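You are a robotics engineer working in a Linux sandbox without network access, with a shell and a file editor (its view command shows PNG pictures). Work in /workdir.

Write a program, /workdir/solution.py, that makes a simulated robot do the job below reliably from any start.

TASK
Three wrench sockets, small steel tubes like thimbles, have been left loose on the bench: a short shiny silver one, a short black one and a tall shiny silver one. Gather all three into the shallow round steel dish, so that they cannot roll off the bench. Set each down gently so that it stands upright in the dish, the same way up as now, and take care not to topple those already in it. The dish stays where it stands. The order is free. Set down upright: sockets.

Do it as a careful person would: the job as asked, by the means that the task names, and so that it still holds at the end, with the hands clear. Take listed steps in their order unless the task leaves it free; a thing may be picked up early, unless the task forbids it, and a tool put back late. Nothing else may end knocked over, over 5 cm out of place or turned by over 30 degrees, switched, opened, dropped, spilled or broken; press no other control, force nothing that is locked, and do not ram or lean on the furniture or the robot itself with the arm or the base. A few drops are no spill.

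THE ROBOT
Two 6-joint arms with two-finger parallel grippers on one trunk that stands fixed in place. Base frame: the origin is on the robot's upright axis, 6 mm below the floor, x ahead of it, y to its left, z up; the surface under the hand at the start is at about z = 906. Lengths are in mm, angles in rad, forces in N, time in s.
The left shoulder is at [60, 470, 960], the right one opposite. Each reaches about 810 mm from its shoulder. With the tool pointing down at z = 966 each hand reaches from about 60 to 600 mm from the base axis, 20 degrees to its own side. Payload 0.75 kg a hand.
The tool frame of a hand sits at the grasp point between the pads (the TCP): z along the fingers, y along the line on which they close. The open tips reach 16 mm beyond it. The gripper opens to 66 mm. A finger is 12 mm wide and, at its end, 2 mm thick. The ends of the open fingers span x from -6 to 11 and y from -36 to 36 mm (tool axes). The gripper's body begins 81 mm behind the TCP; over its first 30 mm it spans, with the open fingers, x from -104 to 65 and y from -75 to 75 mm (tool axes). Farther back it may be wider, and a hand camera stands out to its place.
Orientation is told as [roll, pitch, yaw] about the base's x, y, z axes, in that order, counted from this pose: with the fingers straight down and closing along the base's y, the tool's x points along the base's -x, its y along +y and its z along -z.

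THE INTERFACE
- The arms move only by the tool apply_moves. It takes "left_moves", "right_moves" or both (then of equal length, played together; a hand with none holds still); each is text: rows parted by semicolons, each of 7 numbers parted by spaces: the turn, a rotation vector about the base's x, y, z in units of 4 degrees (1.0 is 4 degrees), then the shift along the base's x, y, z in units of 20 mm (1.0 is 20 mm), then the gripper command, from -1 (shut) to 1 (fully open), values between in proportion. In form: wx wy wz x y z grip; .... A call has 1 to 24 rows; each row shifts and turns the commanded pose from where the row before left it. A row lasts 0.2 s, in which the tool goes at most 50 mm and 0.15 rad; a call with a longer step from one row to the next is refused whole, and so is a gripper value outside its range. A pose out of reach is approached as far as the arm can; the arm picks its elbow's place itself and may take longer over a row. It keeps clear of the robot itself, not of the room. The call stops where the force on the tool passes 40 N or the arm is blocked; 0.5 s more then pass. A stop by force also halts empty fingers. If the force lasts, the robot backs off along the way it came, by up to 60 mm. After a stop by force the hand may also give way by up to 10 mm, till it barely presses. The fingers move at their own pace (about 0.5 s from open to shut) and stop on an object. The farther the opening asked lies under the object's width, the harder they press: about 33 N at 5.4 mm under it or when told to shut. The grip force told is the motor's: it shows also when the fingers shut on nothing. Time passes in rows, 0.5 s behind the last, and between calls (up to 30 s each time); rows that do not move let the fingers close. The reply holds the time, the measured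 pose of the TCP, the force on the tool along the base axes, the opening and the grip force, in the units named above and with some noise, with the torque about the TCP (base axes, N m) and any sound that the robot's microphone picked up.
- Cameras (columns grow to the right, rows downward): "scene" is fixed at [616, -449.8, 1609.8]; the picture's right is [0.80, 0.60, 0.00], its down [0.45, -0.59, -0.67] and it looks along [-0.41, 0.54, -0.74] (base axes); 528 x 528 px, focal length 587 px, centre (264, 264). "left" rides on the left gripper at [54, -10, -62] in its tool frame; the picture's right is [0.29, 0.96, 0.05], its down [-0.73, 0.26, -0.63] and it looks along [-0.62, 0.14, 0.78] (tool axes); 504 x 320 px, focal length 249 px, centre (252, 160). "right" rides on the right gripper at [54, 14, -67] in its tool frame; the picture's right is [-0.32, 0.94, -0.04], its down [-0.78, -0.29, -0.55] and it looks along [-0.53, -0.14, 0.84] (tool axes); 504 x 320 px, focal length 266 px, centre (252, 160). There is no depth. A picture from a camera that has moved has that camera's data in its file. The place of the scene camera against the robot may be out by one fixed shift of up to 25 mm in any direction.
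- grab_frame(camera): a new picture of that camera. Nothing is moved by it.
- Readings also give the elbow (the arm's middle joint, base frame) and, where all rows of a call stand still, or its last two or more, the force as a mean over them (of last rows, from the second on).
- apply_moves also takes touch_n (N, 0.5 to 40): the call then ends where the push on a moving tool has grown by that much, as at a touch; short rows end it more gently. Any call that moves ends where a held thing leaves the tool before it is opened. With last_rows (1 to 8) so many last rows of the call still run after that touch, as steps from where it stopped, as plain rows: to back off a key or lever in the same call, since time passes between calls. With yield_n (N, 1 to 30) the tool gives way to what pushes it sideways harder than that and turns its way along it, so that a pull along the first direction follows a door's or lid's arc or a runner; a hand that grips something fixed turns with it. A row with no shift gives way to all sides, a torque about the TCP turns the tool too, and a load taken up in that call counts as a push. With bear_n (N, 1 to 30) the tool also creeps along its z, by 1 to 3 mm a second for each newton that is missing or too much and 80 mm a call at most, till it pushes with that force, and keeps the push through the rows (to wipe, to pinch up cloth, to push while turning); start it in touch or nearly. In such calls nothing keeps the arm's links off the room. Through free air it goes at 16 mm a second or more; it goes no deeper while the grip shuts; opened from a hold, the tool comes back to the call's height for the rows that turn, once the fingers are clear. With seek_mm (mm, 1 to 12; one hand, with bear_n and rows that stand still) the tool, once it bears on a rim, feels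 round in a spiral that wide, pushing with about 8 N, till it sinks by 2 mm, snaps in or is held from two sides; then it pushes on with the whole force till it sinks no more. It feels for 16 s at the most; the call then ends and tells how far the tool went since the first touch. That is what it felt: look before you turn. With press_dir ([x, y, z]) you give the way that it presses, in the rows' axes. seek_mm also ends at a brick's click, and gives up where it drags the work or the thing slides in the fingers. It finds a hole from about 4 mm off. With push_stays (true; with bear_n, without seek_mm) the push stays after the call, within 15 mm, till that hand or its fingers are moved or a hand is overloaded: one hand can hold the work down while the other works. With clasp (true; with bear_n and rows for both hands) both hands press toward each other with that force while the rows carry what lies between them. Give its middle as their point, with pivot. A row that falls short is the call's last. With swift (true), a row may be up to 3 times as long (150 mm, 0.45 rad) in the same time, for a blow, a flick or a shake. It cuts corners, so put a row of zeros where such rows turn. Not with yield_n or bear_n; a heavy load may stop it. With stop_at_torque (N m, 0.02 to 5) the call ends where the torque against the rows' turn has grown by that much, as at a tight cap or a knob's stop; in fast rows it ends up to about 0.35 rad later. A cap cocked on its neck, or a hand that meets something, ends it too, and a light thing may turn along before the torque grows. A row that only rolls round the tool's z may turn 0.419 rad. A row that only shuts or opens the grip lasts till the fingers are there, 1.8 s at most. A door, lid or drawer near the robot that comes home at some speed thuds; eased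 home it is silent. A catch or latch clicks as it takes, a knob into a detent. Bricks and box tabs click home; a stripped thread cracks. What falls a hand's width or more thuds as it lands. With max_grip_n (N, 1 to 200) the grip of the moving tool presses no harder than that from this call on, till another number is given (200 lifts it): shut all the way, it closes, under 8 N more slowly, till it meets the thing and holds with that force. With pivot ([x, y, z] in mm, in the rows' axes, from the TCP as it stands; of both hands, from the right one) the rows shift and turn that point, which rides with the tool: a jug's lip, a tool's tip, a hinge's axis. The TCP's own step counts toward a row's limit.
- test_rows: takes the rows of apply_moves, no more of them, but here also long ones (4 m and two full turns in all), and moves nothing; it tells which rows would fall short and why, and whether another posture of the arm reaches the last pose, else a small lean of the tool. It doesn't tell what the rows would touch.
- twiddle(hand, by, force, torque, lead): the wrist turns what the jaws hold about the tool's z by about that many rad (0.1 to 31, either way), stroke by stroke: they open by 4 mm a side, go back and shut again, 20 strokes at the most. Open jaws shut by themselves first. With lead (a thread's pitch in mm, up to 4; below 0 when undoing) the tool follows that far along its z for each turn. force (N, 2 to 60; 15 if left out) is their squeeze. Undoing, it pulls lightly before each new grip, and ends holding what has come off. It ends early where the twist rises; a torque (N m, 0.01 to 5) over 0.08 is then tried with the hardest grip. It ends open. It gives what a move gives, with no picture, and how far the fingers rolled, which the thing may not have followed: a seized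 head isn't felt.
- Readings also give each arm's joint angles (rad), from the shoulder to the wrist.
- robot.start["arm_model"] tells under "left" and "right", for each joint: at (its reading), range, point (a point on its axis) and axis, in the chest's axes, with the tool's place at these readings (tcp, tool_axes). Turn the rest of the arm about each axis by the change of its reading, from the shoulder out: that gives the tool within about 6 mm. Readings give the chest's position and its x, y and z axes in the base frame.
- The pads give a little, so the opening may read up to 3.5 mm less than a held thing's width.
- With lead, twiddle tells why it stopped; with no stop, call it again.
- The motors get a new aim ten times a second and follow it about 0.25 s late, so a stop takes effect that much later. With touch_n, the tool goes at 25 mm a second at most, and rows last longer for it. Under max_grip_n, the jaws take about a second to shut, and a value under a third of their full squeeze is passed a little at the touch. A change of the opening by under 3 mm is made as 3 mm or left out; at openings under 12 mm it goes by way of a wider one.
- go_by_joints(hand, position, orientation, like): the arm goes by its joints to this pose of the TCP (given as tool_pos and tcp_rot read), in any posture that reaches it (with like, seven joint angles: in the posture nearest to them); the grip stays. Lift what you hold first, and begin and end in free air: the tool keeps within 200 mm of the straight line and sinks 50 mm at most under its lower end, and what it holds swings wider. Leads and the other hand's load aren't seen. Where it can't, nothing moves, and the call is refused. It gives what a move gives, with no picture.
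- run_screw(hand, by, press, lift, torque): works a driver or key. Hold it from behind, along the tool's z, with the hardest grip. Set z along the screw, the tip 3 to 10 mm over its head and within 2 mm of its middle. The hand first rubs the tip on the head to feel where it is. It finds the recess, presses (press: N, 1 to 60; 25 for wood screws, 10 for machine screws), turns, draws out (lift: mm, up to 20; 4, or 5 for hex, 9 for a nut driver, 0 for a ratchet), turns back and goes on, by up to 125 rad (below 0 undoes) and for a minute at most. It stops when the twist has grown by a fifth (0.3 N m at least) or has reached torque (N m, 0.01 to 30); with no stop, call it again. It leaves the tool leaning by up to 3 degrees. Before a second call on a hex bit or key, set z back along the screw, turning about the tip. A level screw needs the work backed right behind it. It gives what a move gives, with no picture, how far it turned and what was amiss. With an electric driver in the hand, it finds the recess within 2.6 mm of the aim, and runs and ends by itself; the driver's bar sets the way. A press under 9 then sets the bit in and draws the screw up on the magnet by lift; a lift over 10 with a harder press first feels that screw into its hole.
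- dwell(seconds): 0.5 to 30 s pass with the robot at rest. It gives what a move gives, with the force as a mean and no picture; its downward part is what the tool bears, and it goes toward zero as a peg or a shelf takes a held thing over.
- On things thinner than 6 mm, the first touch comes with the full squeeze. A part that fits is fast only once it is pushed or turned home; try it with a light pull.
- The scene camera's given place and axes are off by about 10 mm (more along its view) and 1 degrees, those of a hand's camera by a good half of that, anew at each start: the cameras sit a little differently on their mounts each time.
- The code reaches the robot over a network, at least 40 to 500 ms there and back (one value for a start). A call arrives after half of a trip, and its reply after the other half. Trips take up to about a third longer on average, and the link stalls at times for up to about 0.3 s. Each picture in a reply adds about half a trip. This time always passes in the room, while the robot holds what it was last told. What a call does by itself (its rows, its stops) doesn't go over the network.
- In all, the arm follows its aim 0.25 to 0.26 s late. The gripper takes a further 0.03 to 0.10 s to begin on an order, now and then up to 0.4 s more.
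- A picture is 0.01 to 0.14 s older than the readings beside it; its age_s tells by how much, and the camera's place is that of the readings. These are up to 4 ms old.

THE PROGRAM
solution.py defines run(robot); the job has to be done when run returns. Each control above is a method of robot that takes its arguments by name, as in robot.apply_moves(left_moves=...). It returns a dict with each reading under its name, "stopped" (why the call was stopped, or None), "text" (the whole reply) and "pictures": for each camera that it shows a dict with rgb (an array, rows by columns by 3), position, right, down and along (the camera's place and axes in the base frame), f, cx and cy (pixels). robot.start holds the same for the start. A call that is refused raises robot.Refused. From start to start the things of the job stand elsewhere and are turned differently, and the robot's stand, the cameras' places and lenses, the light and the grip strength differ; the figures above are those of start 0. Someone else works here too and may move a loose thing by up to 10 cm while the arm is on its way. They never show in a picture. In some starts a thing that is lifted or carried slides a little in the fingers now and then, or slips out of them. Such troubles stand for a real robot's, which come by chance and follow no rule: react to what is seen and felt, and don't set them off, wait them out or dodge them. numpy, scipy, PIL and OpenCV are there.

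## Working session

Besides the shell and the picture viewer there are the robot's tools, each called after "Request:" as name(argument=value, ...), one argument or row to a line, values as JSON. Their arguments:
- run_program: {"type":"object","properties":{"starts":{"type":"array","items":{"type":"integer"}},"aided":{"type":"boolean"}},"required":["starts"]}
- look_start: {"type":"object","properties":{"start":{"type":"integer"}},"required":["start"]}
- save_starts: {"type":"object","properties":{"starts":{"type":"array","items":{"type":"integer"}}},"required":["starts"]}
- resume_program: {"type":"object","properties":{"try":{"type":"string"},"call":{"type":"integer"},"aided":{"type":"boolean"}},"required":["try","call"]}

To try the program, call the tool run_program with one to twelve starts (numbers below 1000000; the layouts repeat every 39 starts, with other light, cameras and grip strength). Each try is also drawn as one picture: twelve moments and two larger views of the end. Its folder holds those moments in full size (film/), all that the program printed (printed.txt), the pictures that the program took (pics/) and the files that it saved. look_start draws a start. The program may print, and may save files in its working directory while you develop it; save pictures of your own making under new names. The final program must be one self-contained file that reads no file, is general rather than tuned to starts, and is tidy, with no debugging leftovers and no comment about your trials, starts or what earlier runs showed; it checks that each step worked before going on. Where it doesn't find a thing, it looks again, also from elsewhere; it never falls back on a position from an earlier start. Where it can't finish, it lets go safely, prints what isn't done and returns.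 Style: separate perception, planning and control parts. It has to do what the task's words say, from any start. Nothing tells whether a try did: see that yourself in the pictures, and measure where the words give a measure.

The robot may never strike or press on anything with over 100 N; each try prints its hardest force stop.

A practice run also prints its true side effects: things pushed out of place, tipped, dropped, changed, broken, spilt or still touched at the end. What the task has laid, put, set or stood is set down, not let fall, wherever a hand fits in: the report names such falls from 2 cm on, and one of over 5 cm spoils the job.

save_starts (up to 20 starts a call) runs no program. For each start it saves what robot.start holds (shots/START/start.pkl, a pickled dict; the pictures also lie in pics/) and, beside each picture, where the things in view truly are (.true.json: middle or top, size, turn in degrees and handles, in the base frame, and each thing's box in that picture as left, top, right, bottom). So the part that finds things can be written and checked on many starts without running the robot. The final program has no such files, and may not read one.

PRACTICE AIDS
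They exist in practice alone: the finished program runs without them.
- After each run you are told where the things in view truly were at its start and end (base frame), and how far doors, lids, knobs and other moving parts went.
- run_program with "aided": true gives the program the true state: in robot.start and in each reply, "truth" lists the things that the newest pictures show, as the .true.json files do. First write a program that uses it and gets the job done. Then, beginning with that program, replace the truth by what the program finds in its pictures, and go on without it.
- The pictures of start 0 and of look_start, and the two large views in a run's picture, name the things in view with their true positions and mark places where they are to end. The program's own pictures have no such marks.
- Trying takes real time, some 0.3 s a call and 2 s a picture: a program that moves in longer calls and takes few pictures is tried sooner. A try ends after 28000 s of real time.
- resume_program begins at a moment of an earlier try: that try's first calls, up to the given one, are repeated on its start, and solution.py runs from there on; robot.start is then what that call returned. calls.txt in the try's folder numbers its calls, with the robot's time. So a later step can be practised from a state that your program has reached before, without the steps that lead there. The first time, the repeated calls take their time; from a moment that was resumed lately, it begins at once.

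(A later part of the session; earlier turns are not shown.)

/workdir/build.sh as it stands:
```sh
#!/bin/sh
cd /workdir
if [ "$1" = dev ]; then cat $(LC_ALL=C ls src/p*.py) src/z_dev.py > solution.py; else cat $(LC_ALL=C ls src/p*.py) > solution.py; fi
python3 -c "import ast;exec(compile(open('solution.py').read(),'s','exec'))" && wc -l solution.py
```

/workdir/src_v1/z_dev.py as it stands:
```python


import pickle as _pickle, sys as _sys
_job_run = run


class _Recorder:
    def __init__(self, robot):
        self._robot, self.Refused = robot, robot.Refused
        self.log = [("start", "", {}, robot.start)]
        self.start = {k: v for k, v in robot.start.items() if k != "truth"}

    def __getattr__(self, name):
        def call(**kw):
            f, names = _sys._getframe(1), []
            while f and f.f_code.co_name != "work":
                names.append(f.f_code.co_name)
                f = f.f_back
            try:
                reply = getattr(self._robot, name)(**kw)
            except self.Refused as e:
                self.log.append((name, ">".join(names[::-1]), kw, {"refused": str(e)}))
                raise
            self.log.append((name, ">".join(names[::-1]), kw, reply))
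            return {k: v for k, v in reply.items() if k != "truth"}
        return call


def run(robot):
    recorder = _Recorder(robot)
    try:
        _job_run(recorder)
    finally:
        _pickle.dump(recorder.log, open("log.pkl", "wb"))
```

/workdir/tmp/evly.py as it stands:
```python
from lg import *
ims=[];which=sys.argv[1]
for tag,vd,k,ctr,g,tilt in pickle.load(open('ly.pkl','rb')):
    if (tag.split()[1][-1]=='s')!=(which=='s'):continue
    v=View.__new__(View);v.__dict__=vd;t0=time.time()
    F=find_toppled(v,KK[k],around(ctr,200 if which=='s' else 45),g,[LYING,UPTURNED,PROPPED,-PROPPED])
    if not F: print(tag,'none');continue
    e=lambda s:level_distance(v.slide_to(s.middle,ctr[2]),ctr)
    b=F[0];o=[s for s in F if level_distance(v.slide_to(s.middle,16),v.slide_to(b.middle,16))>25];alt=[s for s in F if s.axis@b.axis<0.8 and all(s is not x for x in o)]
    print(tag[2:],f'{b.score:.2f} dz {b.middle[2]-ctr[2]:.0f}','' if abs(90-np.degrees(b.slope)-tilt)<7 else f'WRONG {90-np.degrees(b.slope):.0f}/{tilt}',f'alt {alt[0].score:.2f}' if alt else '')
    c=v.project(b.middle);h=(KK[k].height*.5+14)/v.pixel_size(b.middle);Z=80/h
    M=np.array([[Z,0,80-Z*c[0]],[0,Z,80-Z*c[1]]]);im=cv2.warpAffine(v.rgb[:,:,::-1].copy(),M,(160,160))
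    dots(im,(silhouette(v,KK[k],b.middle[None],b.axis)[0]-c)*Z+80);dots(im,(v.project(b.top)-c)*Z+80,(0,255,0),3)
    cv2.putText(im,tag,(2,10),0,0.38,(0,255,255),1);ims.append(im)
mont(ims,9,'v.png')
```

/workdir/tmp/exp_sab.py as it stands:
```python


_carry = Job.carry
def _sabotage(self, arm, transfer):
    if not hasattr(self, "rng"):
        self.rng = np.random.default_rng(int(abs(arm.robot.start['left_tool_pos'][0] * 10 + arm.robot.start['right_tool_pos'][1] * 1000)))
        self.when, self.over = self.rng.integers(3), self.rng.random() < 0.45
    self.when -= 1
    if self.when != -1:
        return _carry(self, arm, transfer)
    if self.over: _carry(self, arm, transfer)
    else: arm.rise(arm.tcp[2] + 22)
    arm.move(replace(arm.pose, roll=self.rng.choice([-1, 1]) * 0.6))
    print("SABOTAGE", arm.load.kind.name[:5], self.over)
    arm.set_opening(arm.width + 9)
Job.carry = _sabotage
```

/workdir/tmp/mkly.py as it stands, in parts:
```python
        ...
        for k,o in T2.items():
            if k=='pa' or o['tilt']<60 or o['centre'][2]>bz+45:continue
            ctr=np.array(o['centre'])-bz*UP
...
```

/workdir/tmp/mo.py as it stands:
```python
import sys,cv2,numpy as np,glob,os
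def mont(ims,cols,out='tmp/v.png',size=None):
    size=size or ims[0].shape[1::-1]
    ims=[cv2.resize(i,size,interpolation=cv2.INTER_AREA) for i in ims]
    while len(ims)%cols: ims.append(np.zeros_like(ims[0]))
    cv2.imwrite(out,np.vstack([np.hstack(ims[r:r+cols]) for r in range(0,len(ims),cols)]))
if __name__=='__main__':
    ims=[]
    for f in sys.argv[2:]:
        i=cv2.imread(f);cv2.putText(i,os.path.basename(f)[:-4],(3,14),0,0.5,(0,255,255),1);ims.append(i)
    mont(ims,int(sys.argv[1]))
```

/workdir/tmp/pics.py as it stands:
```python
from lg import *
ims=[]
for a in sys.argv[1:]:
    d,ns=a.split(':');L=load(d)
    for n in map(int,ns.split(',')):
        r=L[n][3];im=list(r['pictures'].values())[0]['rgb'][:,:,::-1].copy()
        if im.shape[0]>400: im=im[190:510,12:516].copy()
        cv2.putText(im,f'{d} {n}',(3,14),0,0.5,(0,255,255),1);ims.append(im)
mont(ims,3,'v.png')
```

```bash
cd /workdir && ./build.sh && cd tmp && cat data.py && sed -i "s/o\['tilt'\]<60/o['tilt']<30/" mkly.py && python3 mkly.py 011_start2 && python3 evly.py h
```

```text
1690 solution.py
import pickle,glob,json,sys,os,time,numpy as np,cv2
sys.path.insert(0,'/workdir/tmp')
np.set_printoptions(linewidth=220,suppress=True,precision=2)
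for f in sorted(glob.glob('/workdir/src/p*.py')): exec(compile(open(f).read(),f,'exec'))
from mo import mont
KK={'21':SHORT_SILVER,'22':BLACK,'24':TALL_SILVER}
def tr(things): 
    return {o['name'][:2]:o for o in things if 'socket' in o['name'] or o['name']=='parts dish'}
def starts():
    for i in sorted(int(os.path.basename(p)) for p in glob.glob('/workdir/shots/*')):
        yield i,pickle.load(open(f'/workdir/shots/{i}/start.pkl','rb')),tr(json.load(open(f'/workdir/shots/{i}/pics/000_scene.true.json'))['things'])
def show(v,tag=''):
    im=v.rgb[:,:,::-1].copy();im[np.isnan(v.tone),0]=120;cv2.putText(im,str(tag),(3,14),0,0.5,(0,255,255),1);return im
def dots(im,px,col=(0,0,255),r=1):
    for a in px.reshape(-1,2): cv2.circle(im,tuple(np.round(np.clip(a,-1e4,1e4)).astype(int)),r,col,-1)
def _keep_rgb(V):
    old=V.__init__
    def init(self,picture,*a): old(self,picture,*a);self.rgb=picture['rgb']
    V.__init__=init
_keep_rgb(View)
23
1_2 86l 24 0.68 dz 2  alt 0.66
1_2 89l 24 0.72 dz 3 WRONG 44/54 alt 0.67
1_2 91l 24 0.64 dz 1 WRONG 46/54 alt 0.61
1_2 136l 24 0.76 dz -3  alt 0.66
1_2 138l 24 0.71 dz -1  alt 0.63
1_2 144l 24 0.63 dz -4 WRONG 136/54 alt 0.62
1_2 147l 24 0.73 dz 2 WRONG 45/54 alt 0.65
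1_2 149l 24 0.73 dz 1 WRONG 45/54 alt 0.66
1_2 153l 24 0.72 dz -3  alt 0.65
1_2 155l 24 0.72 dz 2 WRONG 44/54 alt 0.64
1_2 160l 24 0.71 dz -3 WRONG 135/54 alt 0.65
1_2 163l 24 0.78 dz 2 WRONG 46/54 alt 0.65
1_2 165l 24 0.68 dz 1 WRONG 46/54 alt 0.65
1_2 169l 24 0.73 dz 0 WRONG 47/54 alt 0.64
1_2 171l 24 0.69 dz 3 WRONG 43/54 alt 0.68
1_2 176l 24 0.60 dz -3 WRONG 132/54 alt 0.60
1_2 179l 24 0.69 dz -3  alt 0.62
1_2 181l 24 0.71 dz -2  alt 0.59
1_2 185l 24 0.70 dz -8  alt 0.67
1_2 187l 24 0.68 dz -1  alt 0.65
1_2 193l 24 0.73 dz -3 WRONG 134/54 alt 0.64
1_2 196l 24 0.75 dz 3 WRONG 42/54 alt 0.65
1_2 198l 24 0.71 dz 2 WRONG 45/54 alt 0.67
```

View /workdir/tmp/v.png

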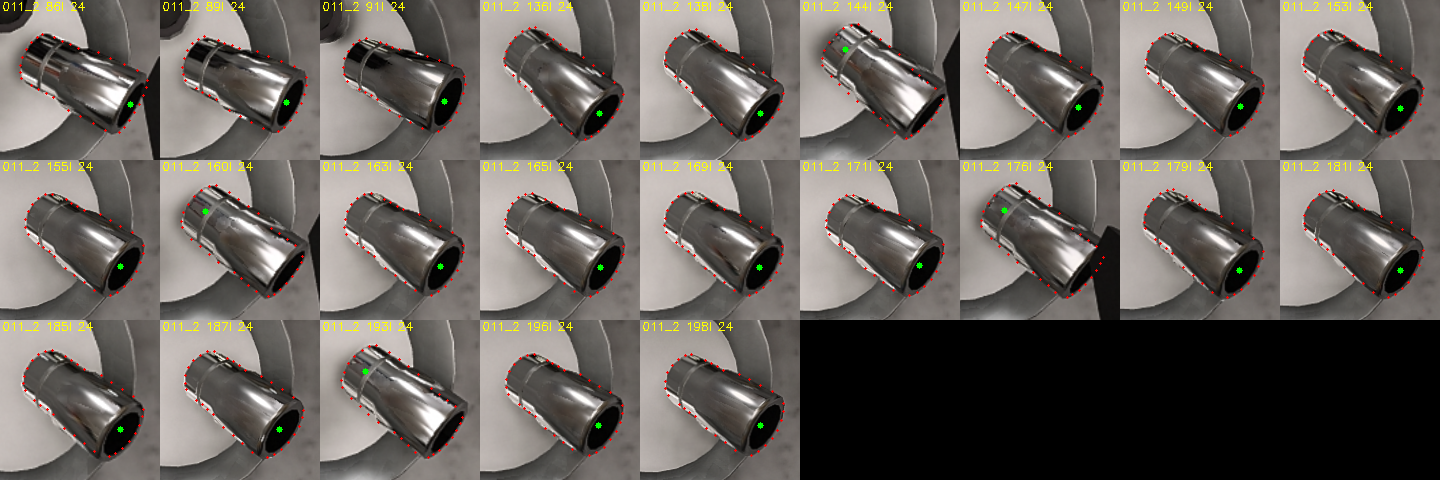

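```bash
cd /workdir && ./build.sh dev && cat tmp/exp_sab.py >> solution.py
```

```text
1735 solution.py
```

Request:
run_program(
  starts=[2,10,11,12,13,14,15,16],
  aided=true,
)

```text
start 2: the program ran to its end; ended at 182 s after 144 calls; force stops 0; side effects: none; picture: runs/012_start2/film.png
truly, at the start (base frame, mm): 21 mm socket middle [428.0, 317.0, 914.0], turned 125.0 degrees; parts dish middle [442.0, 177.0, 913.0], turned -96.0 degrees; 22 mm impact socket middle [418.0, -81.0, 914.0], turned -153.0 degrees; 24 mm deep socket middle [316.0, 99.0, 929.0], turned 12.0 degrees; rubber mallet middle [578.0, -539.0, 924.0], turned -126.0 degrees
truly, at the end (base frame, mm): 21 mm socket middle [466.0, 205.0, 918.0], turned 159.0 degrees; parts dish middle [442.0, 177.0, 913.0], turned -96.0 degrees; 22 mm impact socket middle [433.0, 146.0, 918.0], turned 174.0 degrees; 24 mm deep socket middle [417.0, 194.0, 933.0], turned 19.0 degrees; rubber mallet middle [578.0, -539.0, 924.0], turned -126.0 degrees
truly, parts that move: vent button slides from 0 (shut) to 4 (open) mm: -0 at the start, -0 to -0 on the way, -0 at the end; bulb test button slides from 0 (shut) to 4 (open) mm: -0 at the start, -0 to -0 on the way, -0 at the end
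Looking again: the short silver socket is not where it was.
SABOTAGE short True
Looking again: the short silver socket has left the fingers.

start 10: the program ran to its end; ended at 271 s after 255 calls; force stops 0; side effects: none; picture: runs/012_start10/film.png
truly, at the start (base frame, mm): 21 mm socket middle [463.0, 241.0, 916.0], turned -58.0 degrees; parts dish middle [555.0, 102.0, 915.0], turned 166.0 degrees; 22 mm impact socket middle [579.0, -43.0, 916.0], turned 44.0 degrees; 24 mm deep socket middle [419.0, 82.0, 931.0], turned -77.0 degrees
truly, at the end (base frame, mm): 21 mm socket middle [572.0, 73.0, 920.0], turned -59.0 degrees; parts dish middle [555.0, 102.0, 915.0], turned 166.0 degrees; 22 mm impact socket middle [524.0, 108.0, 920.0], turned 57.0 degrees; 24 mm deep socket middle [574.0, 130.0, 935.0], turned -54.0 degrees
SABOTAGE short False
Looking again: the short silver socket has left the fingers.
39 short l [497. 284.] (76 40 0) (76 -42 0) UP

start 11: the program ran to its end; ended at 449 s after 406 calls; force stops 0; side effects: none; picture: runs/012_start11/film.png
truly, at the start (base frame, mm): 21 mm socket middle [591.0, 160.0, 924.0], turned 97.0 degrees; parts dish middle [506.0, 54.0, 923.0], turned -109.0 degrees; 22 mm impact socket middle [474.0, -127.0, 924.0], turned 126.0 degrees; 24 mm deep socket middle [369.0, 82.0, 939.0], turned 170.0 degrees; tool battery middle [669.0, -189.0, 939.0], turned -119.0 degrees
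truly, at the end (base frame, mm): 21 mm socket middle [536.0, 66.0, 928.0], turned 76.0 degrees; parts dish middle [501.0, 66.0, 923.0], turned -108.0 degrees; 22 mm impact socket middle [497.0, 97.0, 928.0], turned 147.0 degrees; 24 mm deep socket middle [480.0, 41.0, 943.0], turned -14.0 degrees
truly, parts that move: bulb test button slides from 0 (shut) to 4 (open) mm: -0 at the start, -0 to -0 on the way, -0 at the end
Looking again: the short silver socket is not where it was.
Looking again: the left hand does not get down to its aim.
Looking again: the left hand does not get down to its aim.
Looking again: the left hand does not get down to its aim.
Looking again: the left hand does not get down to its aim.
Looking again: the left hand does not get down to its aim.
SABOTAGE tall  False
Looking again: the tall silver socket has left the fingers.
192 tall  r [383.   5.] (-125 20 0) (-109 20 0) lay
236 tall  r [403. -58.] (-111 40 0) (-80 -42 0) UP

start 12: the program ran to its end; ended at 435 s after 316 calls; force stops 0; side effects: none; picture: runs/012_start12/film.png
truly, at the start (base frame, mm): 21 mm socket middle [474.0, 175.0, 926.0], turned -7.0 degrees; parts dish middle [390.0, -6.0, 924.0], turned 59.0 degrees; 22 mm impact socket middle [538.0, -140.0, 926.0], turned 146.0 degrees; 24 mm deep socket middle [416.0, 139.0, 940.0], turned -94.0 degrees; tool battery middle [648.0, -142.0, 940.0], turned -88.0 degrees
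truly, at the end (base frame, mm): 21 mm socket middle [389.0, -42.0, 930.0], turned -11.0 degrees; parts dish middle [389.0, -9.0, 924.0], turned 58.0 degrees; 22 mm impact socket middle [418.0, 8.0, 930.0], turned 174.0 degrees; 24 mm deep socket middle [365.0, 7.0, 944.0], turned -9.0 degrees; tool battery middle [669.0, -305.0, 940.0], turned -134.0 degrees
truly, parts that move: vent button slides from 0 (shut) to 4 (open) mm: -0 at the start, -0 to -0 on the way, -0 at the end
SABOTAGE tall  False
Looking again: the tall silver socket has left the fingers.
135 tall  l [436.  88.] (-14 0 10) (71 0 0) lay
Looking again: the left hand does not get down to its aim.
158 tall  l [430.  90.] (-165 28 0) (-165 28 0) nudge
187 tall  l [446.  99.] (4 0 -10) (69 0 0) lay
232 tall  l [422. 162.] (66 40 0) (71 -42 0) UP

start 13: the program ran to its end; ended at 459 s after 320 calls; force stops 0; side effects: none; picture: runs/012_start13/film.png
truly, at the start (base frame, mm): 21 mm socket middle [397.0, 286.0, 915.0], turned 173.0 degrees; parts dish middle [502.0, 65.0, 913.0], turned -176.0 degrees; 22 mm impact socket middle [448.0, -122.0, 915.0], turned -168.0 degrees; 24 mm deep socket middle [345.0, 194.0, 929.0], turned 43.0 degrees; tool battery middle [660.0, -201.0, 929.0], turned -100.0 degrees
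truly, at the end (base frame, mm): 21 mm socket middle [479.0, 79.0, 919.0], turned 165.0 degrees; parts dish middle [502.0, 64.0, 913.0], turned -176.0 degrees; 22 mm impact socket middle [504.0, 34.0, 919.0], turned -20.0 degrees; 24 mm deep socket middle [530.0, 84.0, 933.0], turned 57.0 degrees
truly, parts that move: vent button slides from 0 (shut) to 4 (open) mm: -0 at the start, -0 to -0 on the way, -0 at the end; bulb test button slides from 0 (shut) to 4 (open) mm: -0 at the start, -0 to -0 on the way, -0 at the end
SABOTAGE tall  True
Looking again: the tall silver socket has left the fingers.
Looking again: the black socket has left the fingers.
151 black r [412. -22.] (-102 40 0) (-70 -42 0) UP
193 short l [522.  45.] (-137 40 0) (-137 40 0) UP

start 14: the program ran to its end; ended at 434 s after 372 calls; force stops 0; side effects: none; picture: runs/012_start14/film.png
truly, at the start (base frame, mm): 21 mm socket middle [402.0, 169.0, 917.0], turned -24.0 degrees; parts dish middle [526.0, 152.0, 916.0], turned -75.0 degrees; 22 mm impact socket middle [452.0, -106.0, 917.0], turned 158.0 degrees; 24 mm deep socket middle [313.0, 52.0, 931.0], turned -86.0 degrees; tool battery middle [664.0, -48.0, 931.0], turned -70.0 degrees; radiator cap middle [658.0, 100.0, 906.0], turned -76.0 degrees
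truly, at the end (base frame, mm): 21 mm socket middle [547.0, 123.0, 921.0], turned 10.0 degrees; parts dish middle [526.0, 153.0, 916.0], turned -74.0 degrees; 22 mm impact socket middle [494.0, 153.0, 921.0], turned -159.0 degrees; 24 mm deep socket middle [553.0, 173.0, 936.0], turned -58.0 degrees
truly, parts that move: bulb test button slides from 0 (shut) to 4 (open) mm: -0 at the start, -0 to -0 on the way, -0 at the end; spark button slides from 0 (shut) to 4 (open) mm: -0 at the start, -0 to -0 on the way, -0 at the end; vent button slides from 0 (shut) to 4 (open) mm: -0 at the start, -0 to -0 on the way, -0 at the end; cap tester pump turns from 0 (shut) to 32 (open) degrees: -0 at the start, -0 to -0 on the way, -0 at the end
Looking again: the short silver socket is not where it was.
SABOTAGE short False
Looking again: the short silver socket has left the fingers.
57 short l [495. 249.] (115 28 0) (115 28 0) nudge
92 short l [456. 241.] (31 39 -13) (34 -42 0) UP
Looking again: the left hand does not get down to its aim.
115 short l [455. 238.] (145 20 0) (151 20 0) lay
160 short l [405. 261.] (64 40 0) (62 -42 0) UP

start 15: the program ran to its end; ended at 421 s after 333 calls; force stops 1, the hardest at 40 N; side effects: impact socket tipped; picture: runs/012_start15/film.png
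truly, at the start (base frame, mm): 21 mm socket middle [512.0, 155.0, 920.0], turned 145.0 degrees; parts dish middle [545.0, -109.0, 918.0], turned -12.0 degrees; 22 mm impact socket middle [517.0, -241.0, 920.0], turned 76.0 degrees; 24 mm deep socket middle [455.0, 89.0, 935.0], turned 6.0 degrees; tool battery middle [643.0, -341.0, 935.0], turned -102.0 degrees; tool battery middle [695.0, -219.0, 935.0], turned -96.0 degrees; radiator cap middle [691.0, -39.0, 910.0], turned -101.0 degrees
truly, at the end (base frame, mm): 21 mm socket middle [562.0, -81.0, 924.0], turned 130.0 degrees; parts dish middle [545.0, -109.0, 918.0], turned -11.0 degrees; 22 mm impact socket middle [568.0, -202.0, 920.0], turned -178.0 degrees; 24 mm deep socket middle [561.0, -137.0, 939.0], turned -36.0 degrees; tool battery middle [643.0, -341.0, 935.0], turned -102.0 degrees
truly, parts that move: vent button slides from 0 (shut) to 4 (open) mm: -0 at the start, -0 to -0 on the way, -0 at the end; bulb test button slides from 0 (shut) to 4 (open) mm: -0 at the start, -0 to -0 on the way, -0 at the end
Looking again: the short silver socket is not where it was.
SABOTAGE tall  False
Looking again: the tall silver socket has left the fingers.
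Looking again: the socket found no footing where it was expected.
Looking again: the black socket has left the fingers.
Not done: the black socket does not stand in the dish.

start 16: the program ran to its end; ended at 261 s after 223 calls; force stops 0; side effects: none; picture: runs/012_start16/film.png
truly, at the start (base frame, mm): 21 mm socket middle [405.0, 125.0, 917.0], turned -100.0 degrees; parts dish middle [493.0, -77.0, 916.0], turned 81.0 degrees; 22 mm impact socket middle [560.0, -208.0, 917.0], turned 103.0 degrees; 24 mm deep socket middle [349.0, -80.0, 931.0], turned 175.0 degrees; tool battery middle [676.0, -297.0, 931.0], turned -110.0 degrees; tool battery middle [696.0, -146.0, 931.0], turned -93.0 degrees
truly, at the end (base frame, mm): 21 mm socket middle [527.0, -70.0, 921.0], turned -145.0 degrees; parts dish middle [493.0, -77.0, 916.0], turned 81.0 degrees; 22 mm impact socket middle [482.0, -106.0, 921.0], turned 127.0 degrees; 24 mm deep socket middle [471.0, -52.0, 936.0], turned 168.0 degrees
truly, parts that move: vent button slides from 0 (shut) to 4 (open) mm: -0 at the start, -0 to -0 on the way, -0 at the end; bulb test button slides from 0 (shut) to 4 (open) mm: -0 at the start, -0 to -0 on the way, -0 at the end
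SABOTAGE short False
Looking again: the short silver socket has left the fingers.
44 short l [420.  89.] (64 39 -13) (67 -42 0) UP
```

```bash
cd /workdir/tmp && python3 lg.py 012_start11 0 75
```

```text
0  None 21:[591. 160.  21.] t0 pa:[506.  54.  20.] t0 22:[ 474. -127.   21.] t0 24:[369.  82.  36.] t0
1 update>locate_dish>search_views>open_view>park>move l t3 n12 d [-22.6 277.   -0.4] p [290.9 448.3 222.4] F [12 -1  9] w 66.0  
2 update>locate_dish>search_views>open_view>park>move r t7 n19 d [   8.3 -370.3    1.1] p [ 290.9 -448.2  225.2] F [13  2  8] w 66.0  
3 update>locate_dish>search_views>open_view>scene_view scene 
4 update>locate_dish>look_down>hover>move l t12 n19 d [ 205.4 -385.4  -63.4] p [493.1  65.  154.4] F [-20  15  -9] w 66.0  
5 update>locate_dish>look_down>look left 
6 update>locate_dish>look_down>hover>move l t13 n2 d [  1.7 -16.  -29.5] p [495.1  49.  124.4] F [-22  19  -9] w 66.0  
7 update>locate_dish>look_down>look left 
8 update>open_view>park>move l t19 n24 d [-206.7  398.   103.2] p [291.9 443.  231.5] F [10 -2  7] w 66.0  
9 update>open_view>scene_view scene 
10 pick>approach>hover>move l t25 n18 d [ 298.1 -281.2 -112.2] p [585.1 165.7 116. ] F [-23  10  -8] w 58.1  
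11 pick>approach>look>look left 
12 pick>approach>move l t26 n2 d [ 0.7  0.7 11.6] p [589.4 163.2 106.7] F [ 26 -11   3] w 58.1  
13 pick>approach>look>look left 
14 pick>approach>move l t27 n2 d [  2.2   4.  -54.5] p [586.5 167.   77.8] F [ 3 -2  6] w 58.1  
15 pick>approach>look>look left 21:[602. 105.  21.] t0
16 free_hands>rise>move l t29 n3 d [-2.4  1.1 78.4] p [585.4 171.1 126.1] F [-2 -1 -8] w 58.1  
17 review_dish>look_down>hover>move l t31 n7 d [-102.1 -103.4   23.9] p [486.3  68.2 174. ] F [-21  17 -12] w 66.0  
18 review_dish>look_down>look left 
19 update>scene_view scene 
20 pick>approach>hover>move l t34 n5 d [ 89.5  12.1 -36.3] p [571.2  77.  136.9] F [-22  13  -7] w 58.1  
21 pick>approach>look>look left 
22 pick>approach>move l t36 n3 d [ 32.8  -2.9 -36.5] p [602.9  76.3 101.1] F [-24  14  -5] w 58.1  
23 pick>approach>look>look left 
24 pick>approach>move l t37 n3 d [  8.1  -5.5 -24.1] p [612.   70.   75.7] F [-22  12  -3] w 58.1  
25 pick>approach>look>look left 
26 pick>approach>lower>shift>move l t38 n1 d [-0.3 -0.2 -7.8] p [613.4  68.9  71.9] F [ 6 -4  7] w 58.1  
27 pick>approach>lower>shift>move l t39 n1 d [-1.8  1.2 22. ] p [613.2  69.2  64.7] F [ 30 -18   3] w 58.1  
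28 pick>approach>look>look left 
29 pick>approach>lower>shift>move l t40 n2 d [ -0.7   1.  -14.1] p [611.7  70.5  52.2] F [ 30 -19   3] w 58.1  
30 pick>approach>lower>shift>move l t41 n1 d [  0.3  -0.1 -42.6] p [614.9  70.2  49.7] F [16 -8 14] w 57.8  
31 pick>approach>lower>shift>move l t42 n1 d [-2.2 -0.2 -1.8] p [614.9  71.4  49.7] F [ 22 -13  16] w 57.8  
32 pick>approach>lower>shift>move l t42 n1 d [ 0.  -0.   6.2] p [614.5  71.3  50.2] F [ 19 -11  13] w 57.8  
33 free_hands>rise>move l t44 n5 d [-7.5  4.8 92.8] p [604.7  74.9 102.3] F [-4  2 -9] w 58.1  
34 free_hands>rise>move l t45 n2 d [ 3.3  0.5 33.5] p [608.7  73.8 134.3] F [-3  1 -9] w 58.1  
35 review_dish>look_down>hover>move l t47 n6 d [-125.5   -0.2   36.5] p [487.4  76.5 183.4] F [ 4 -2 -5] w 66.0  
36 review_dish>look_down>look left 
37 update>scene_view scene 
38 pick>approach>hover>move l t50 n5 d [102.2   5.4 -69.9] p [580.8  81.3 132.3] F [-1  0  5] w 58.1  
39 pick>approach>look>look left 
40 pick>approach>move l t52 n4 d [ 27.1  -7.6 -27.5] p [607.7  73.2 102. ] F [-28  15  -6] w 58.1  
41 pick>approach>look>look left 
42 pick>approach>move l t54 n4 d [ 2.8 -1.8  5.4] p [613.3  71.1  82.1] F [ 32 -18   2] w 58.1  
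43 pick>approach>look>look left 
44 pick>approach>lower>shift>move l t55 n2 d [  0.5   0.9 -13.4] p [613.2  71.1  70.1] F [ 30 -16   2] w 58.1  
45 pick>approach>lower>shift>move l t55 n1 d [ 0.6  0.9 -2.4] p [613.5  72.7  67.1] F [ 27 -14   1] w 58.1  
46 pick>approach>look>look left 
47 pick>approach>lower>shift>move l t56 n1 d [  0.9  -0.  -42.5] p [613.8  74.2  53.9] F [22 -9  9] w 57.8  
48 pick>approach>lower>shift>move l t57 n1 d [  0.8  -1.2 -14. ] p [615.2  72.9  53.4] F [ 8 -4 11] w 58.1  
49 pick>approach>lower>shift>move l t58 n1 d [ 0.1 -0.1  6.3] p [615.4  72.8  53.4] F [3 1 9] w 58.1  
50 free_hands>rise>move l t59 n5 d [ -8.5   5.  103.9] p [609.4  76.6 118.3] F [ -4   2 -10] w 58.1  
51 free_hands>rise>move l t60 n1 d [-0.8  0.2 17.5] p [609.1  76.7 137.2] F [ 30 -17   6] w 58.1  
52 review_dish>look_down>hover>move l t62 n6 d [-125.    -2.2   35.8] p [488.3  72.1 179.7] F [ 7 -4 -4] w 66.0  
53 review_dish>look_down>look left 
54 update>scene_view scene 
55 pick>approach>hover>move l t66 n6 d [111.    8.1 -63.7] p [590.   83.2 139.2] F [ 4 -3  7] w 58.1  
56 pick>approach>look>look left 
57 pick>approach>move l t67 n3 d [ 23.8  -9.3 -38.5] p [611.3  75.7  94.9] F [-24  14  -4] w 58.1  
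58 pick>approach>look>look left 
59 pick>approach>move l t68 n1 d [  1.   -4.6 -18. ] p [615.9  72.2  83.5] F [ 6 -3  6] w 58.1  
60 pick>approach>look>look left 
61 pick>approach>lower>shift>move l t70 n2 d [-3.9 -0.5 14.6] p [614.1  71.3  69.4] F [ 29 -16   2] w 58.1  
62 pick>approach>lower>shift>move l t70 n1 d [-1.6  0.  -4.1] p [612.1  71.   64.1] F [ 29 -16   2] w 58.1  
63 pick>approach>look>look left 
64 pick>approach>lower>shift>move l t71 n1 d [  1.1   1.1 -42.6] p [611.3  70.5  50.7] F [16 -7  9] w 58.1  
65 pick>approach>lower>shift>move l t72 n1 d [  1.8   1.6 -13. ] p [613.   70.4  50.1] F [13 -8 12] w 58.1  
66 pick>approach>lower>shift>move l t73 n1 d [ 0.1 -0.1  7. ] p [612.8  70.6  50.1] F [-11   6   5] w 58.1  
67 free_hands>rise>move l t75 n6 d [-0.2  0.1 77.6] p [613.   72.1 117.7] F [-28  16  -8] w 58.1  
68 free_hands>rise>move l t75 n1 d [-3.   0.3 43.5] p [614.9  71.8 129.1] F [-1  1 -9] w 58.1  
69 review_dish>look_down>hover>move l t77 n6 d [-124.9    9.4   41.6] p [492.6  79.4 186. ] F [13 -8  0] w 66.0  
70 review_dish>look_down>look left 
71 update>scene_view scene 
72 pick>approach>hover>move l t81 n5 d [ 97.4   4.3 -71.4] p [581.2  84.6 134.6] F [0 0 4] w 58.1  
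73 pick>approach>look>look left 
74 pick>approach>move l t82 n4 d [ 27.4 -10.1 -30.9] p [609.4  75.8 101.4] F [-29  15  -6] w 58.1  
75 pick>approach>look>look left 
```

```bash
cd /workdir/tmp && python3 lg.py 012_start11 76 150 | grep -v "hover\|review_dish\|free_hands" | cut -c1-140; python3 pics.py 012_start11:19,28,46,63,36,37
```

```text
76 pick>approach>move l t84 n1 d [  3.7  -4.4 -22.5] p [614.3  74.6  82.9] F [-1  1  4] w 58.1  
77 pick>approach>look>look left 
78 pick>approach>lower>shift>move l t84 n1 d [ -1.  -3. -14.] p [614.2  70.9  69.9] F [ 3 -1  6] w 58.1  
79 pick>approach>lower>shift>move l t85 n1 d [-0.4  0.7  7.7] p [613.5  70.3  66. ] F [15 -8  4] w 58.1  
80 pick>approach>look>look left 
81 pick>approach>lower>shift>move l t86 n1 d [  0.2   1.4 -21.7] p [614.4  70.1  53.3] F [10 -4  8] w 58.1  
82 pick>approach>lower>shift>move l t87 n1 d [ -0.7   1.4 -17.9] p [615.6  70.8  52.3] F [ 22 -11  14] w 58.1  
83 pick>approach>lower>shift>move l t88 n1 d [ 0.1 -0.1  6.2] p [614.6  71.   52.8] F [-13   6   4] w 58.1  
88 update>scene_view scene 
90 pick>approach>look>look left 
91 pick>approach>move l t97 n4 d [ 27.8 -11.  -31.1] p [606.5  75.1  99.6] F [-26  14  -4] w 58.1  
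92 pick>approach>look>look left 
93 pick>approach>move l t98 n1 d [  5.6  -3.9 -20.5] p [613.   72.5  85.6] F [ 5 -3  7] w 58.1  
94 pick>approach>look>look left 
95 pick>approach>lower>shift>move l t99 n1 d [  0.2  -0.9 -14. ] p [613.6  72.2  71.1] F [ 6 -2  7] w 58.1  
96 pick>approach>lower>shift>move l t100 n1 d [-0.4 -0.3 -4.1] p [613.6  72.1  65.8] F [ 6 -3  7] w 58.1  
97 pick>approach>look>look left 
98 pick>approach>lower>shift>move l t101 n1 d [ -0.1  -0.2 -14. ] p [613.9  71.2  53.3] F [ 5 -2  6] w 58.1  
99 pick>approach>lower>shift>move l t101 n1 d [  0.1   0.7 -14. ] p [617.1  69.4  51.5] F [22 -9 15] w 57.8  
100 pick>approach>lower>shift>move l t102 n1 d [ 0.1 -0.1  5.9] p [617.6  69.7  51.2] F [ 7 -4  9] w 57.8  
105 update>scene_view scene 
111 pick>approach>look>look left 
112 pick>approach>move l t133 n2 d [ 12.7 -21.2 -32. ] p [603.4  71.5  88.1] F [-22  19  -5] w 58.1  
113 pick>approach>look>look left 
114 pick>approach>move l t134 n1 d [  5.1  -1.5 -19.8] p [608.5  64.9  73.4] F [-3  2  5] w 58.1  
115 pick>approach>look>look left 
116 pick>approach>lower>shift>move l t135 n2 d [ 0.   4.9 14.4] p [610.5  71.1  57.4] F [ 26 -23   2] w 58.1  
117 pick>approach>look>look left 
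118 pick>approach>lower>shift>move l t136 n1 d [ -1.   -1.1 -22.5] p [609.9  72.2  44. ] F [ 21 -18   2] w 58.1  
119 pick>approach>lower>shift>move l t137 n1 d [ -0.9  -1.5 -33.9] p [609.4  70.2  36.3] F [ 4 -3  6] w 58.1  
120 pick>approach>lower>shift>move l t137 n1 d [-0.1  0.3 -7.3] p [608.7  70.3  27.2] F [ 8 -8  8] w 58.1  
121 pick>approach>look>look left 
122 pick>set_opening l t139 n2 d [0. 0. 0.] p [608.2  69.1  27.4] F [0 0 4] w 30.0  
123 pick>check_load>look left 
124 _sabotage>carry>rise>move l t140 n3 d [-0.2  0.2 62.7] p [607.3  70.7  48.5] F [ -1   1 -10] w 30.0  
125 _sabotage>carry>rise>move l t141 n1 d [ 1.  -1.  13.1] p [608.8  70.   61. ] F [ -1   1 -11] w 30.0  
126 _sabotage>carry>check_load>look left 
127 _sabotage>carry>scene_view scene 
128 _sabotage>carry>rise>move l t142 n2 d [-0.6  0.5 20.8] p [610.   70.1  85.3] F [ -3   3 -10] w 30.0  
129 _sabotage>carry>move l t144 n9 d [-76.2  -1.8  -8.1] p [536.   68.7  86.8] F [ 19 -18   0] w 30.0  
130 set_down>check_load>look left 
131 set_down>lower>shift>move l t145 n1 d [-3.4  7.1 -0.3] p [531.4  72.5  87.7] F [ 18 -16  -1] w 30.0  
132 set_down>lower>shift>move l t146 n1 d [  2.    2.1 -36.8] p [531.6  78.6  73.9] F [ 6 -6  4] w 30.0  
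133 set_down>lower>shift>move l t147 n1 d [ 0.8 -3.1 -8.5] p [532.6  77.8  69. ] F [-1  0  5] w 30.0  
134 set_down>lower>shift>move l t148 n1 d [-0.2 -2.2 -1.1] p [532.6  77.4  63.4] F [-10  10   1] w 30.0  
135 set_down>lower>shift>move l t148 n1 d [-0.2 -1.8 -0. ] p [531.3  75.9  62.8] F [-12  12  -2] w 30.0  
136 set_down>check_load>look left 21:[532.  68.  54.] t1
137 set_down>lower>shift>move l t149 n1 d [  1.3  -0.3 -14. ] p [534.2  72.7  53.8] F [ 2 -2  6] w 30.0  
138 set_down>lower>shift>move l t150 n1 d [-1.2  2.9 -6.5] p [531.8  73.8  45.3] F [ 5 -4  4] w 30.0  
139 set_down>lower>shift>move l t151 n1 d [1.2 1.7 0.6] p [532.5  75.7  43.4] F [ 4 -5  4] w 30.0  
140 set_down>touch_down>shift>move l t152 n1 d [-0.1  0.1 -5. ] p [532.5  74.7  43. ] F [ 2 -1  6] w 30.0  
141 set_down>touch_down>shift>move l t152 n1 d [-0.   0.  -2.5] p [533.3  75.9  40. ] F [0 0 4] w 30.0  
142 set_down>touch_down>shift>move l t153 n1 d [-0.   0.  -2.5] p [533.1  76.6  38.2] F [ 4 -3  5] w 30.0  
143 set_down>touch_down>shift>move l t154 n1 d [-0.   0.  -2.5] p [533.   76.7  36.6] F [ 3 -3  6] w 30.0  
144 set_down>touch_down>shift>move l t155 n1 d [-0.   0.  -2.5] p [533.3  76.7  35.1] F [ 2 -2  5] w 30.0  
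145 set_down>touch_down>shift>move l t155 n1 d [-0.   0.  -2.5] p [533.7  76.3  34. ] F [ 3 -2  6] w 30.0  
146 set_down>touch_down>shift>move l t156 n1 d [-0.   0.  -2.5] p [534.1  75.9  34. ] F [0 0 6] w 30.0  
147 set_down>touch_down>shift>move l t157 n1 d [-0.   0.  -2.5] p [534.4  75.8  33.7] F [ 4 -2 10] w 30.0  
148 set_down>let_go>shift>move l t158 n1 d [ 0.3 -0.3 14.7] p [534.5  75.9  33.8] F [ 6 -4  3] w 30.0  
149 set_down>let_go>set_opening l t159 n2 d [0. 0. 0.] p [534.3  75.8  33.7] F [ 6 -5  1] w 42.9  
150 set_down>let_go>rise>move l t160 n2 d [-0.9  0.9 55.7] p [532.2  77.3  66.7] F [-1  0 -9] w 42.9  
```

View /workdir/tmp/v.png

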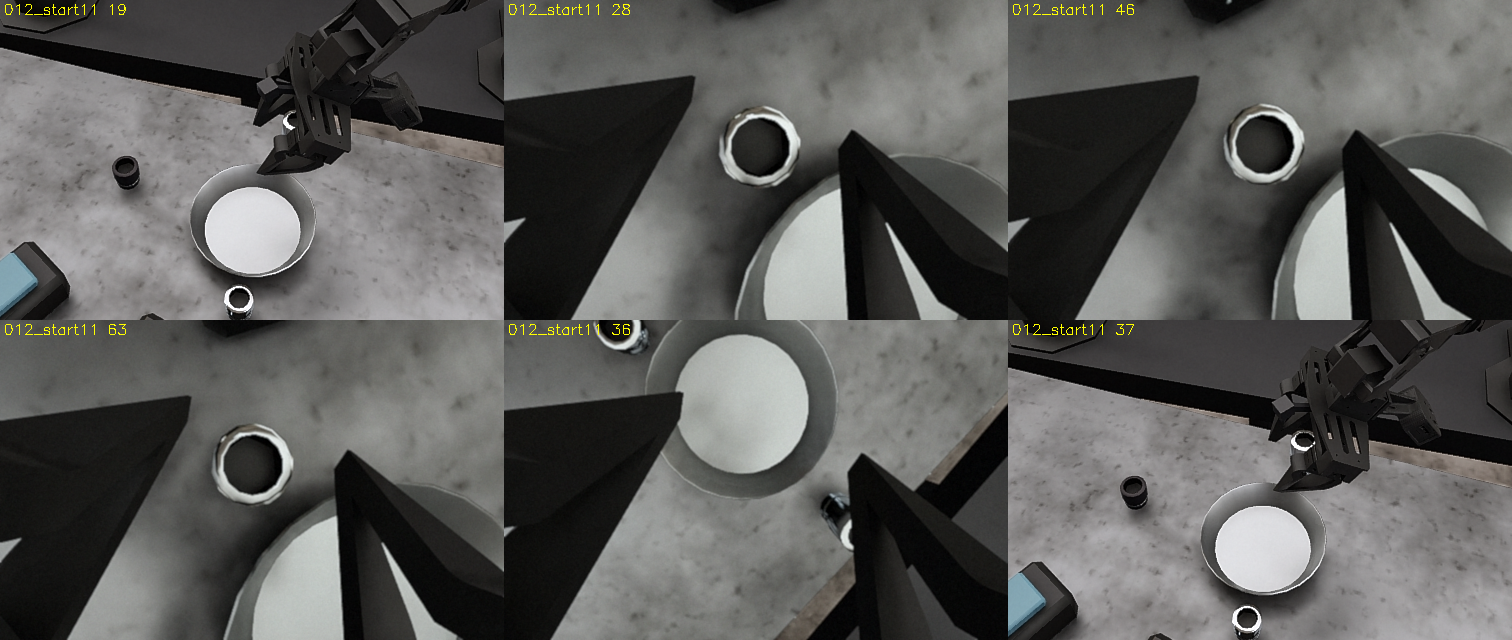

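```bash
cd /workdir/tmp && cat replay.py; python3 lg.py 012_start12 135 158 | cut -c1-140 | tail -14; python3 lg.py 012_start14 100 115 | cut -c1-140; python3 lg.py 012_start15 0 400 | grep -n "stopp\|force\| t[1-9][0-9]\b *$\|22:" | cut -c1-200
```

```text
from lg import *
class Done(Exception):pass
class Fake:
    class Refused(Exception):pass
    def __init__(s,L):s.L=L;s.start=L[0][3];s.n=0;s.log=[]
    def __getattr__(s,name):
        def call(**kw):
            s.n+=1
            if s.n>=len(s.L) or s.L[s.n][0]!=name:raise Done(s.n)
            if 'refused' in s.L[s.n][3]: raise s.Refused()
            return s.L[s.n][3]
        return call
def replay(d,hooks,own=True):
    """hooks: name -> f(n,args,result)"""
    G={'__name__':'data'};exec(open(glob.glob(f'/workdir/runs/*{d}/solution.py')[0] if own else '/workdir/solution.py').read(),G);r=Fake(load(d));import data;data._keep_rgb(G['View'])
    for k,h in hooks.items():
        holder,attr=(G[k.split('.')[0]],k.split('.')[1]) if '.' in k else (None,k)
        def mk(f,h):
            def w(*a,**kw): x=f(*a,**kw);h(r.n,a,x);return x
            return w
        if holder: setattr(holder,attr,mk(getattr(holder,attr),h))
        else: G[k]=mk(G[k],h)
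    G['print']=lambda *a:None
    try:G['_job_run'](r)
    except (Done,Fake.Refused) as e:print('ended',e,len(r.L))
145 pick>approach>lower>shift>move l t195 n2 d [ -3.4   0.5 -14.1] p [433.7  87.2  73.4] F [ 21 -23   7] w 62.1  
146 pick>approach>lower>shift>move l t196 n1 d [ -0.7  -1.6 -12.3] p [432.3  86.1  64. ] F [ 18 -20   6] w 62.1  
147 pick>approach>look>look left 
148 pick>approach>lower>shift>move l t197 n1 d [ -0.4   0.7 -10.5] p [430.9  86.4  51.1] F [ 19 -22   5] w 62.1  
149 pick>approach>lower>shift>move l t198 n1 d [  0.3   0.3 -27.4] p [431.2  86.5  50.6] F [ 11 -11  19] w 61.4  
150 pick>approach>lower>shift>move l t199 n1 d [-0.  0.  4.] p [431.2  86.4  50.6] F [ 4 -4 13] w 61.4  
151 free_hands>rise>move l t201 n5 d [ 0.1 -0.1 62. ] p [430.1  86.7 104.8] F [-20  24 -11] w 62.1  
152 free_hands>rise>move l t202 n1 d [-0.8  1.9 41.1] p [431.1  85.7 125. ] F [-3  3 -9] w 62.1  
153 nearest_arm>use>park>move l t206 n19 d [-140.2  359.3   79.2] p [295.4 445.6 228.3] F [12 -3  7] w 65.9  
154 review_dish>look_down>hover>move r t211 n21 d [105.8 444.8 -72.8] p [395.2  -5.6 152.7] F [-14 -24 -12] w 65.9  
155 review_dish>look_down>look right 
156 update>open_view>park>move r t216 n21 d [-106.3 -442.7   76.4] p [ 292.2 -445.5  233.2] F [12  4 10] w 65.9  
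157 update>open_view>scene_view scene 
158 nudge>approach>look_down>hover>move l t222 n24 d [ 100.2 -247.3  -33.2] p [389.2 202.8 193.4] F [-12  14  -9] w 65.9  
100 pick>approach>look>look left 
101 pick>approach>lower>shift>move l t135 n2 d [-2.9  0.1  5.2] p [466.2 242.3  57.7] F [31 -9  0] w 58.7  
102 pick>approach>lower>shift>move l t135 n1 d [-0.4 -0.7 -6.8] p [465.5 242.4  50.9] F [ 31 -10   2] w 58.7  
103 pick>approach>look>look left 
104 pick>approach>lower>shift>move l t137 n1 d [ -0.2  -1.6 -32.3] p [466.3 242.2  39.5] F [ 5 -1  6] w 58.7  
105 pick>approach>lower>shift>move l t138 n1 d [ -0.7  -1.9 -14. ] p [466.4 241.1  30.8] F [22 -3 18] w 58.7  
106 pick>approach>lower>shift>move l t138 n1 d [-0.8 -0.8 -8. ] p [466.1 241.5  29.8] F [21  0 21] w 58.3  
107 pick>approach>lower>shift>move l t139 n1 d [ 0.2 -0.1  5.2] p [466.  241.6  29.8] F [ 0  6 15] w 58.5  
108 free_hands>rise>move l t141 n5 d [ -9.8   3.3 105. ] p [457.1 242.8 105.1] F [-4  2 -9] w 58.7  
109 free_hands>rise>move l t142 n2 d [ 0.5  1.6 18.3] p [457.5 241.5 122.7] F [ 0  0 -6] w 58.7  
110 review_dish>look_down>hover>move l t148 n23 d [ 75.8 -87.5  21.2] p [530.4 157.  159.3] F [-8  4 -1] w 65.7  
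111 review_dish>look_down>look left 
112 update>scene_view scene 
113 update>open_view>park>move l t152 n17 d [-241.5  289.9   64.5] p [293.5 444.2 228.7] F [11 -1  7] w 65.7  
114 update>open_view>scene_view scene 
115 pick>approach>look_down>hover>move l t160 n11 d [ 168.1 -206.5  -46. ] p [455.7 241.5 179.6] F [-14   7  -7] w 65.7  
1:0  None 21:[512. 155.  17.] t0 pa:[ 545. -109.   15.] t0 22:[ 517. -241.   17.] t0 24:[455.  89.  32.] t0
161:160 _sabotage>carry>move r t198 n17 d [  88.8 -209.2  -14.2] p [470.7  68.1 113.1] F [-22 -25 -12] w 35.4  row 3 (right hand): the force on the tool passed its limit  
```

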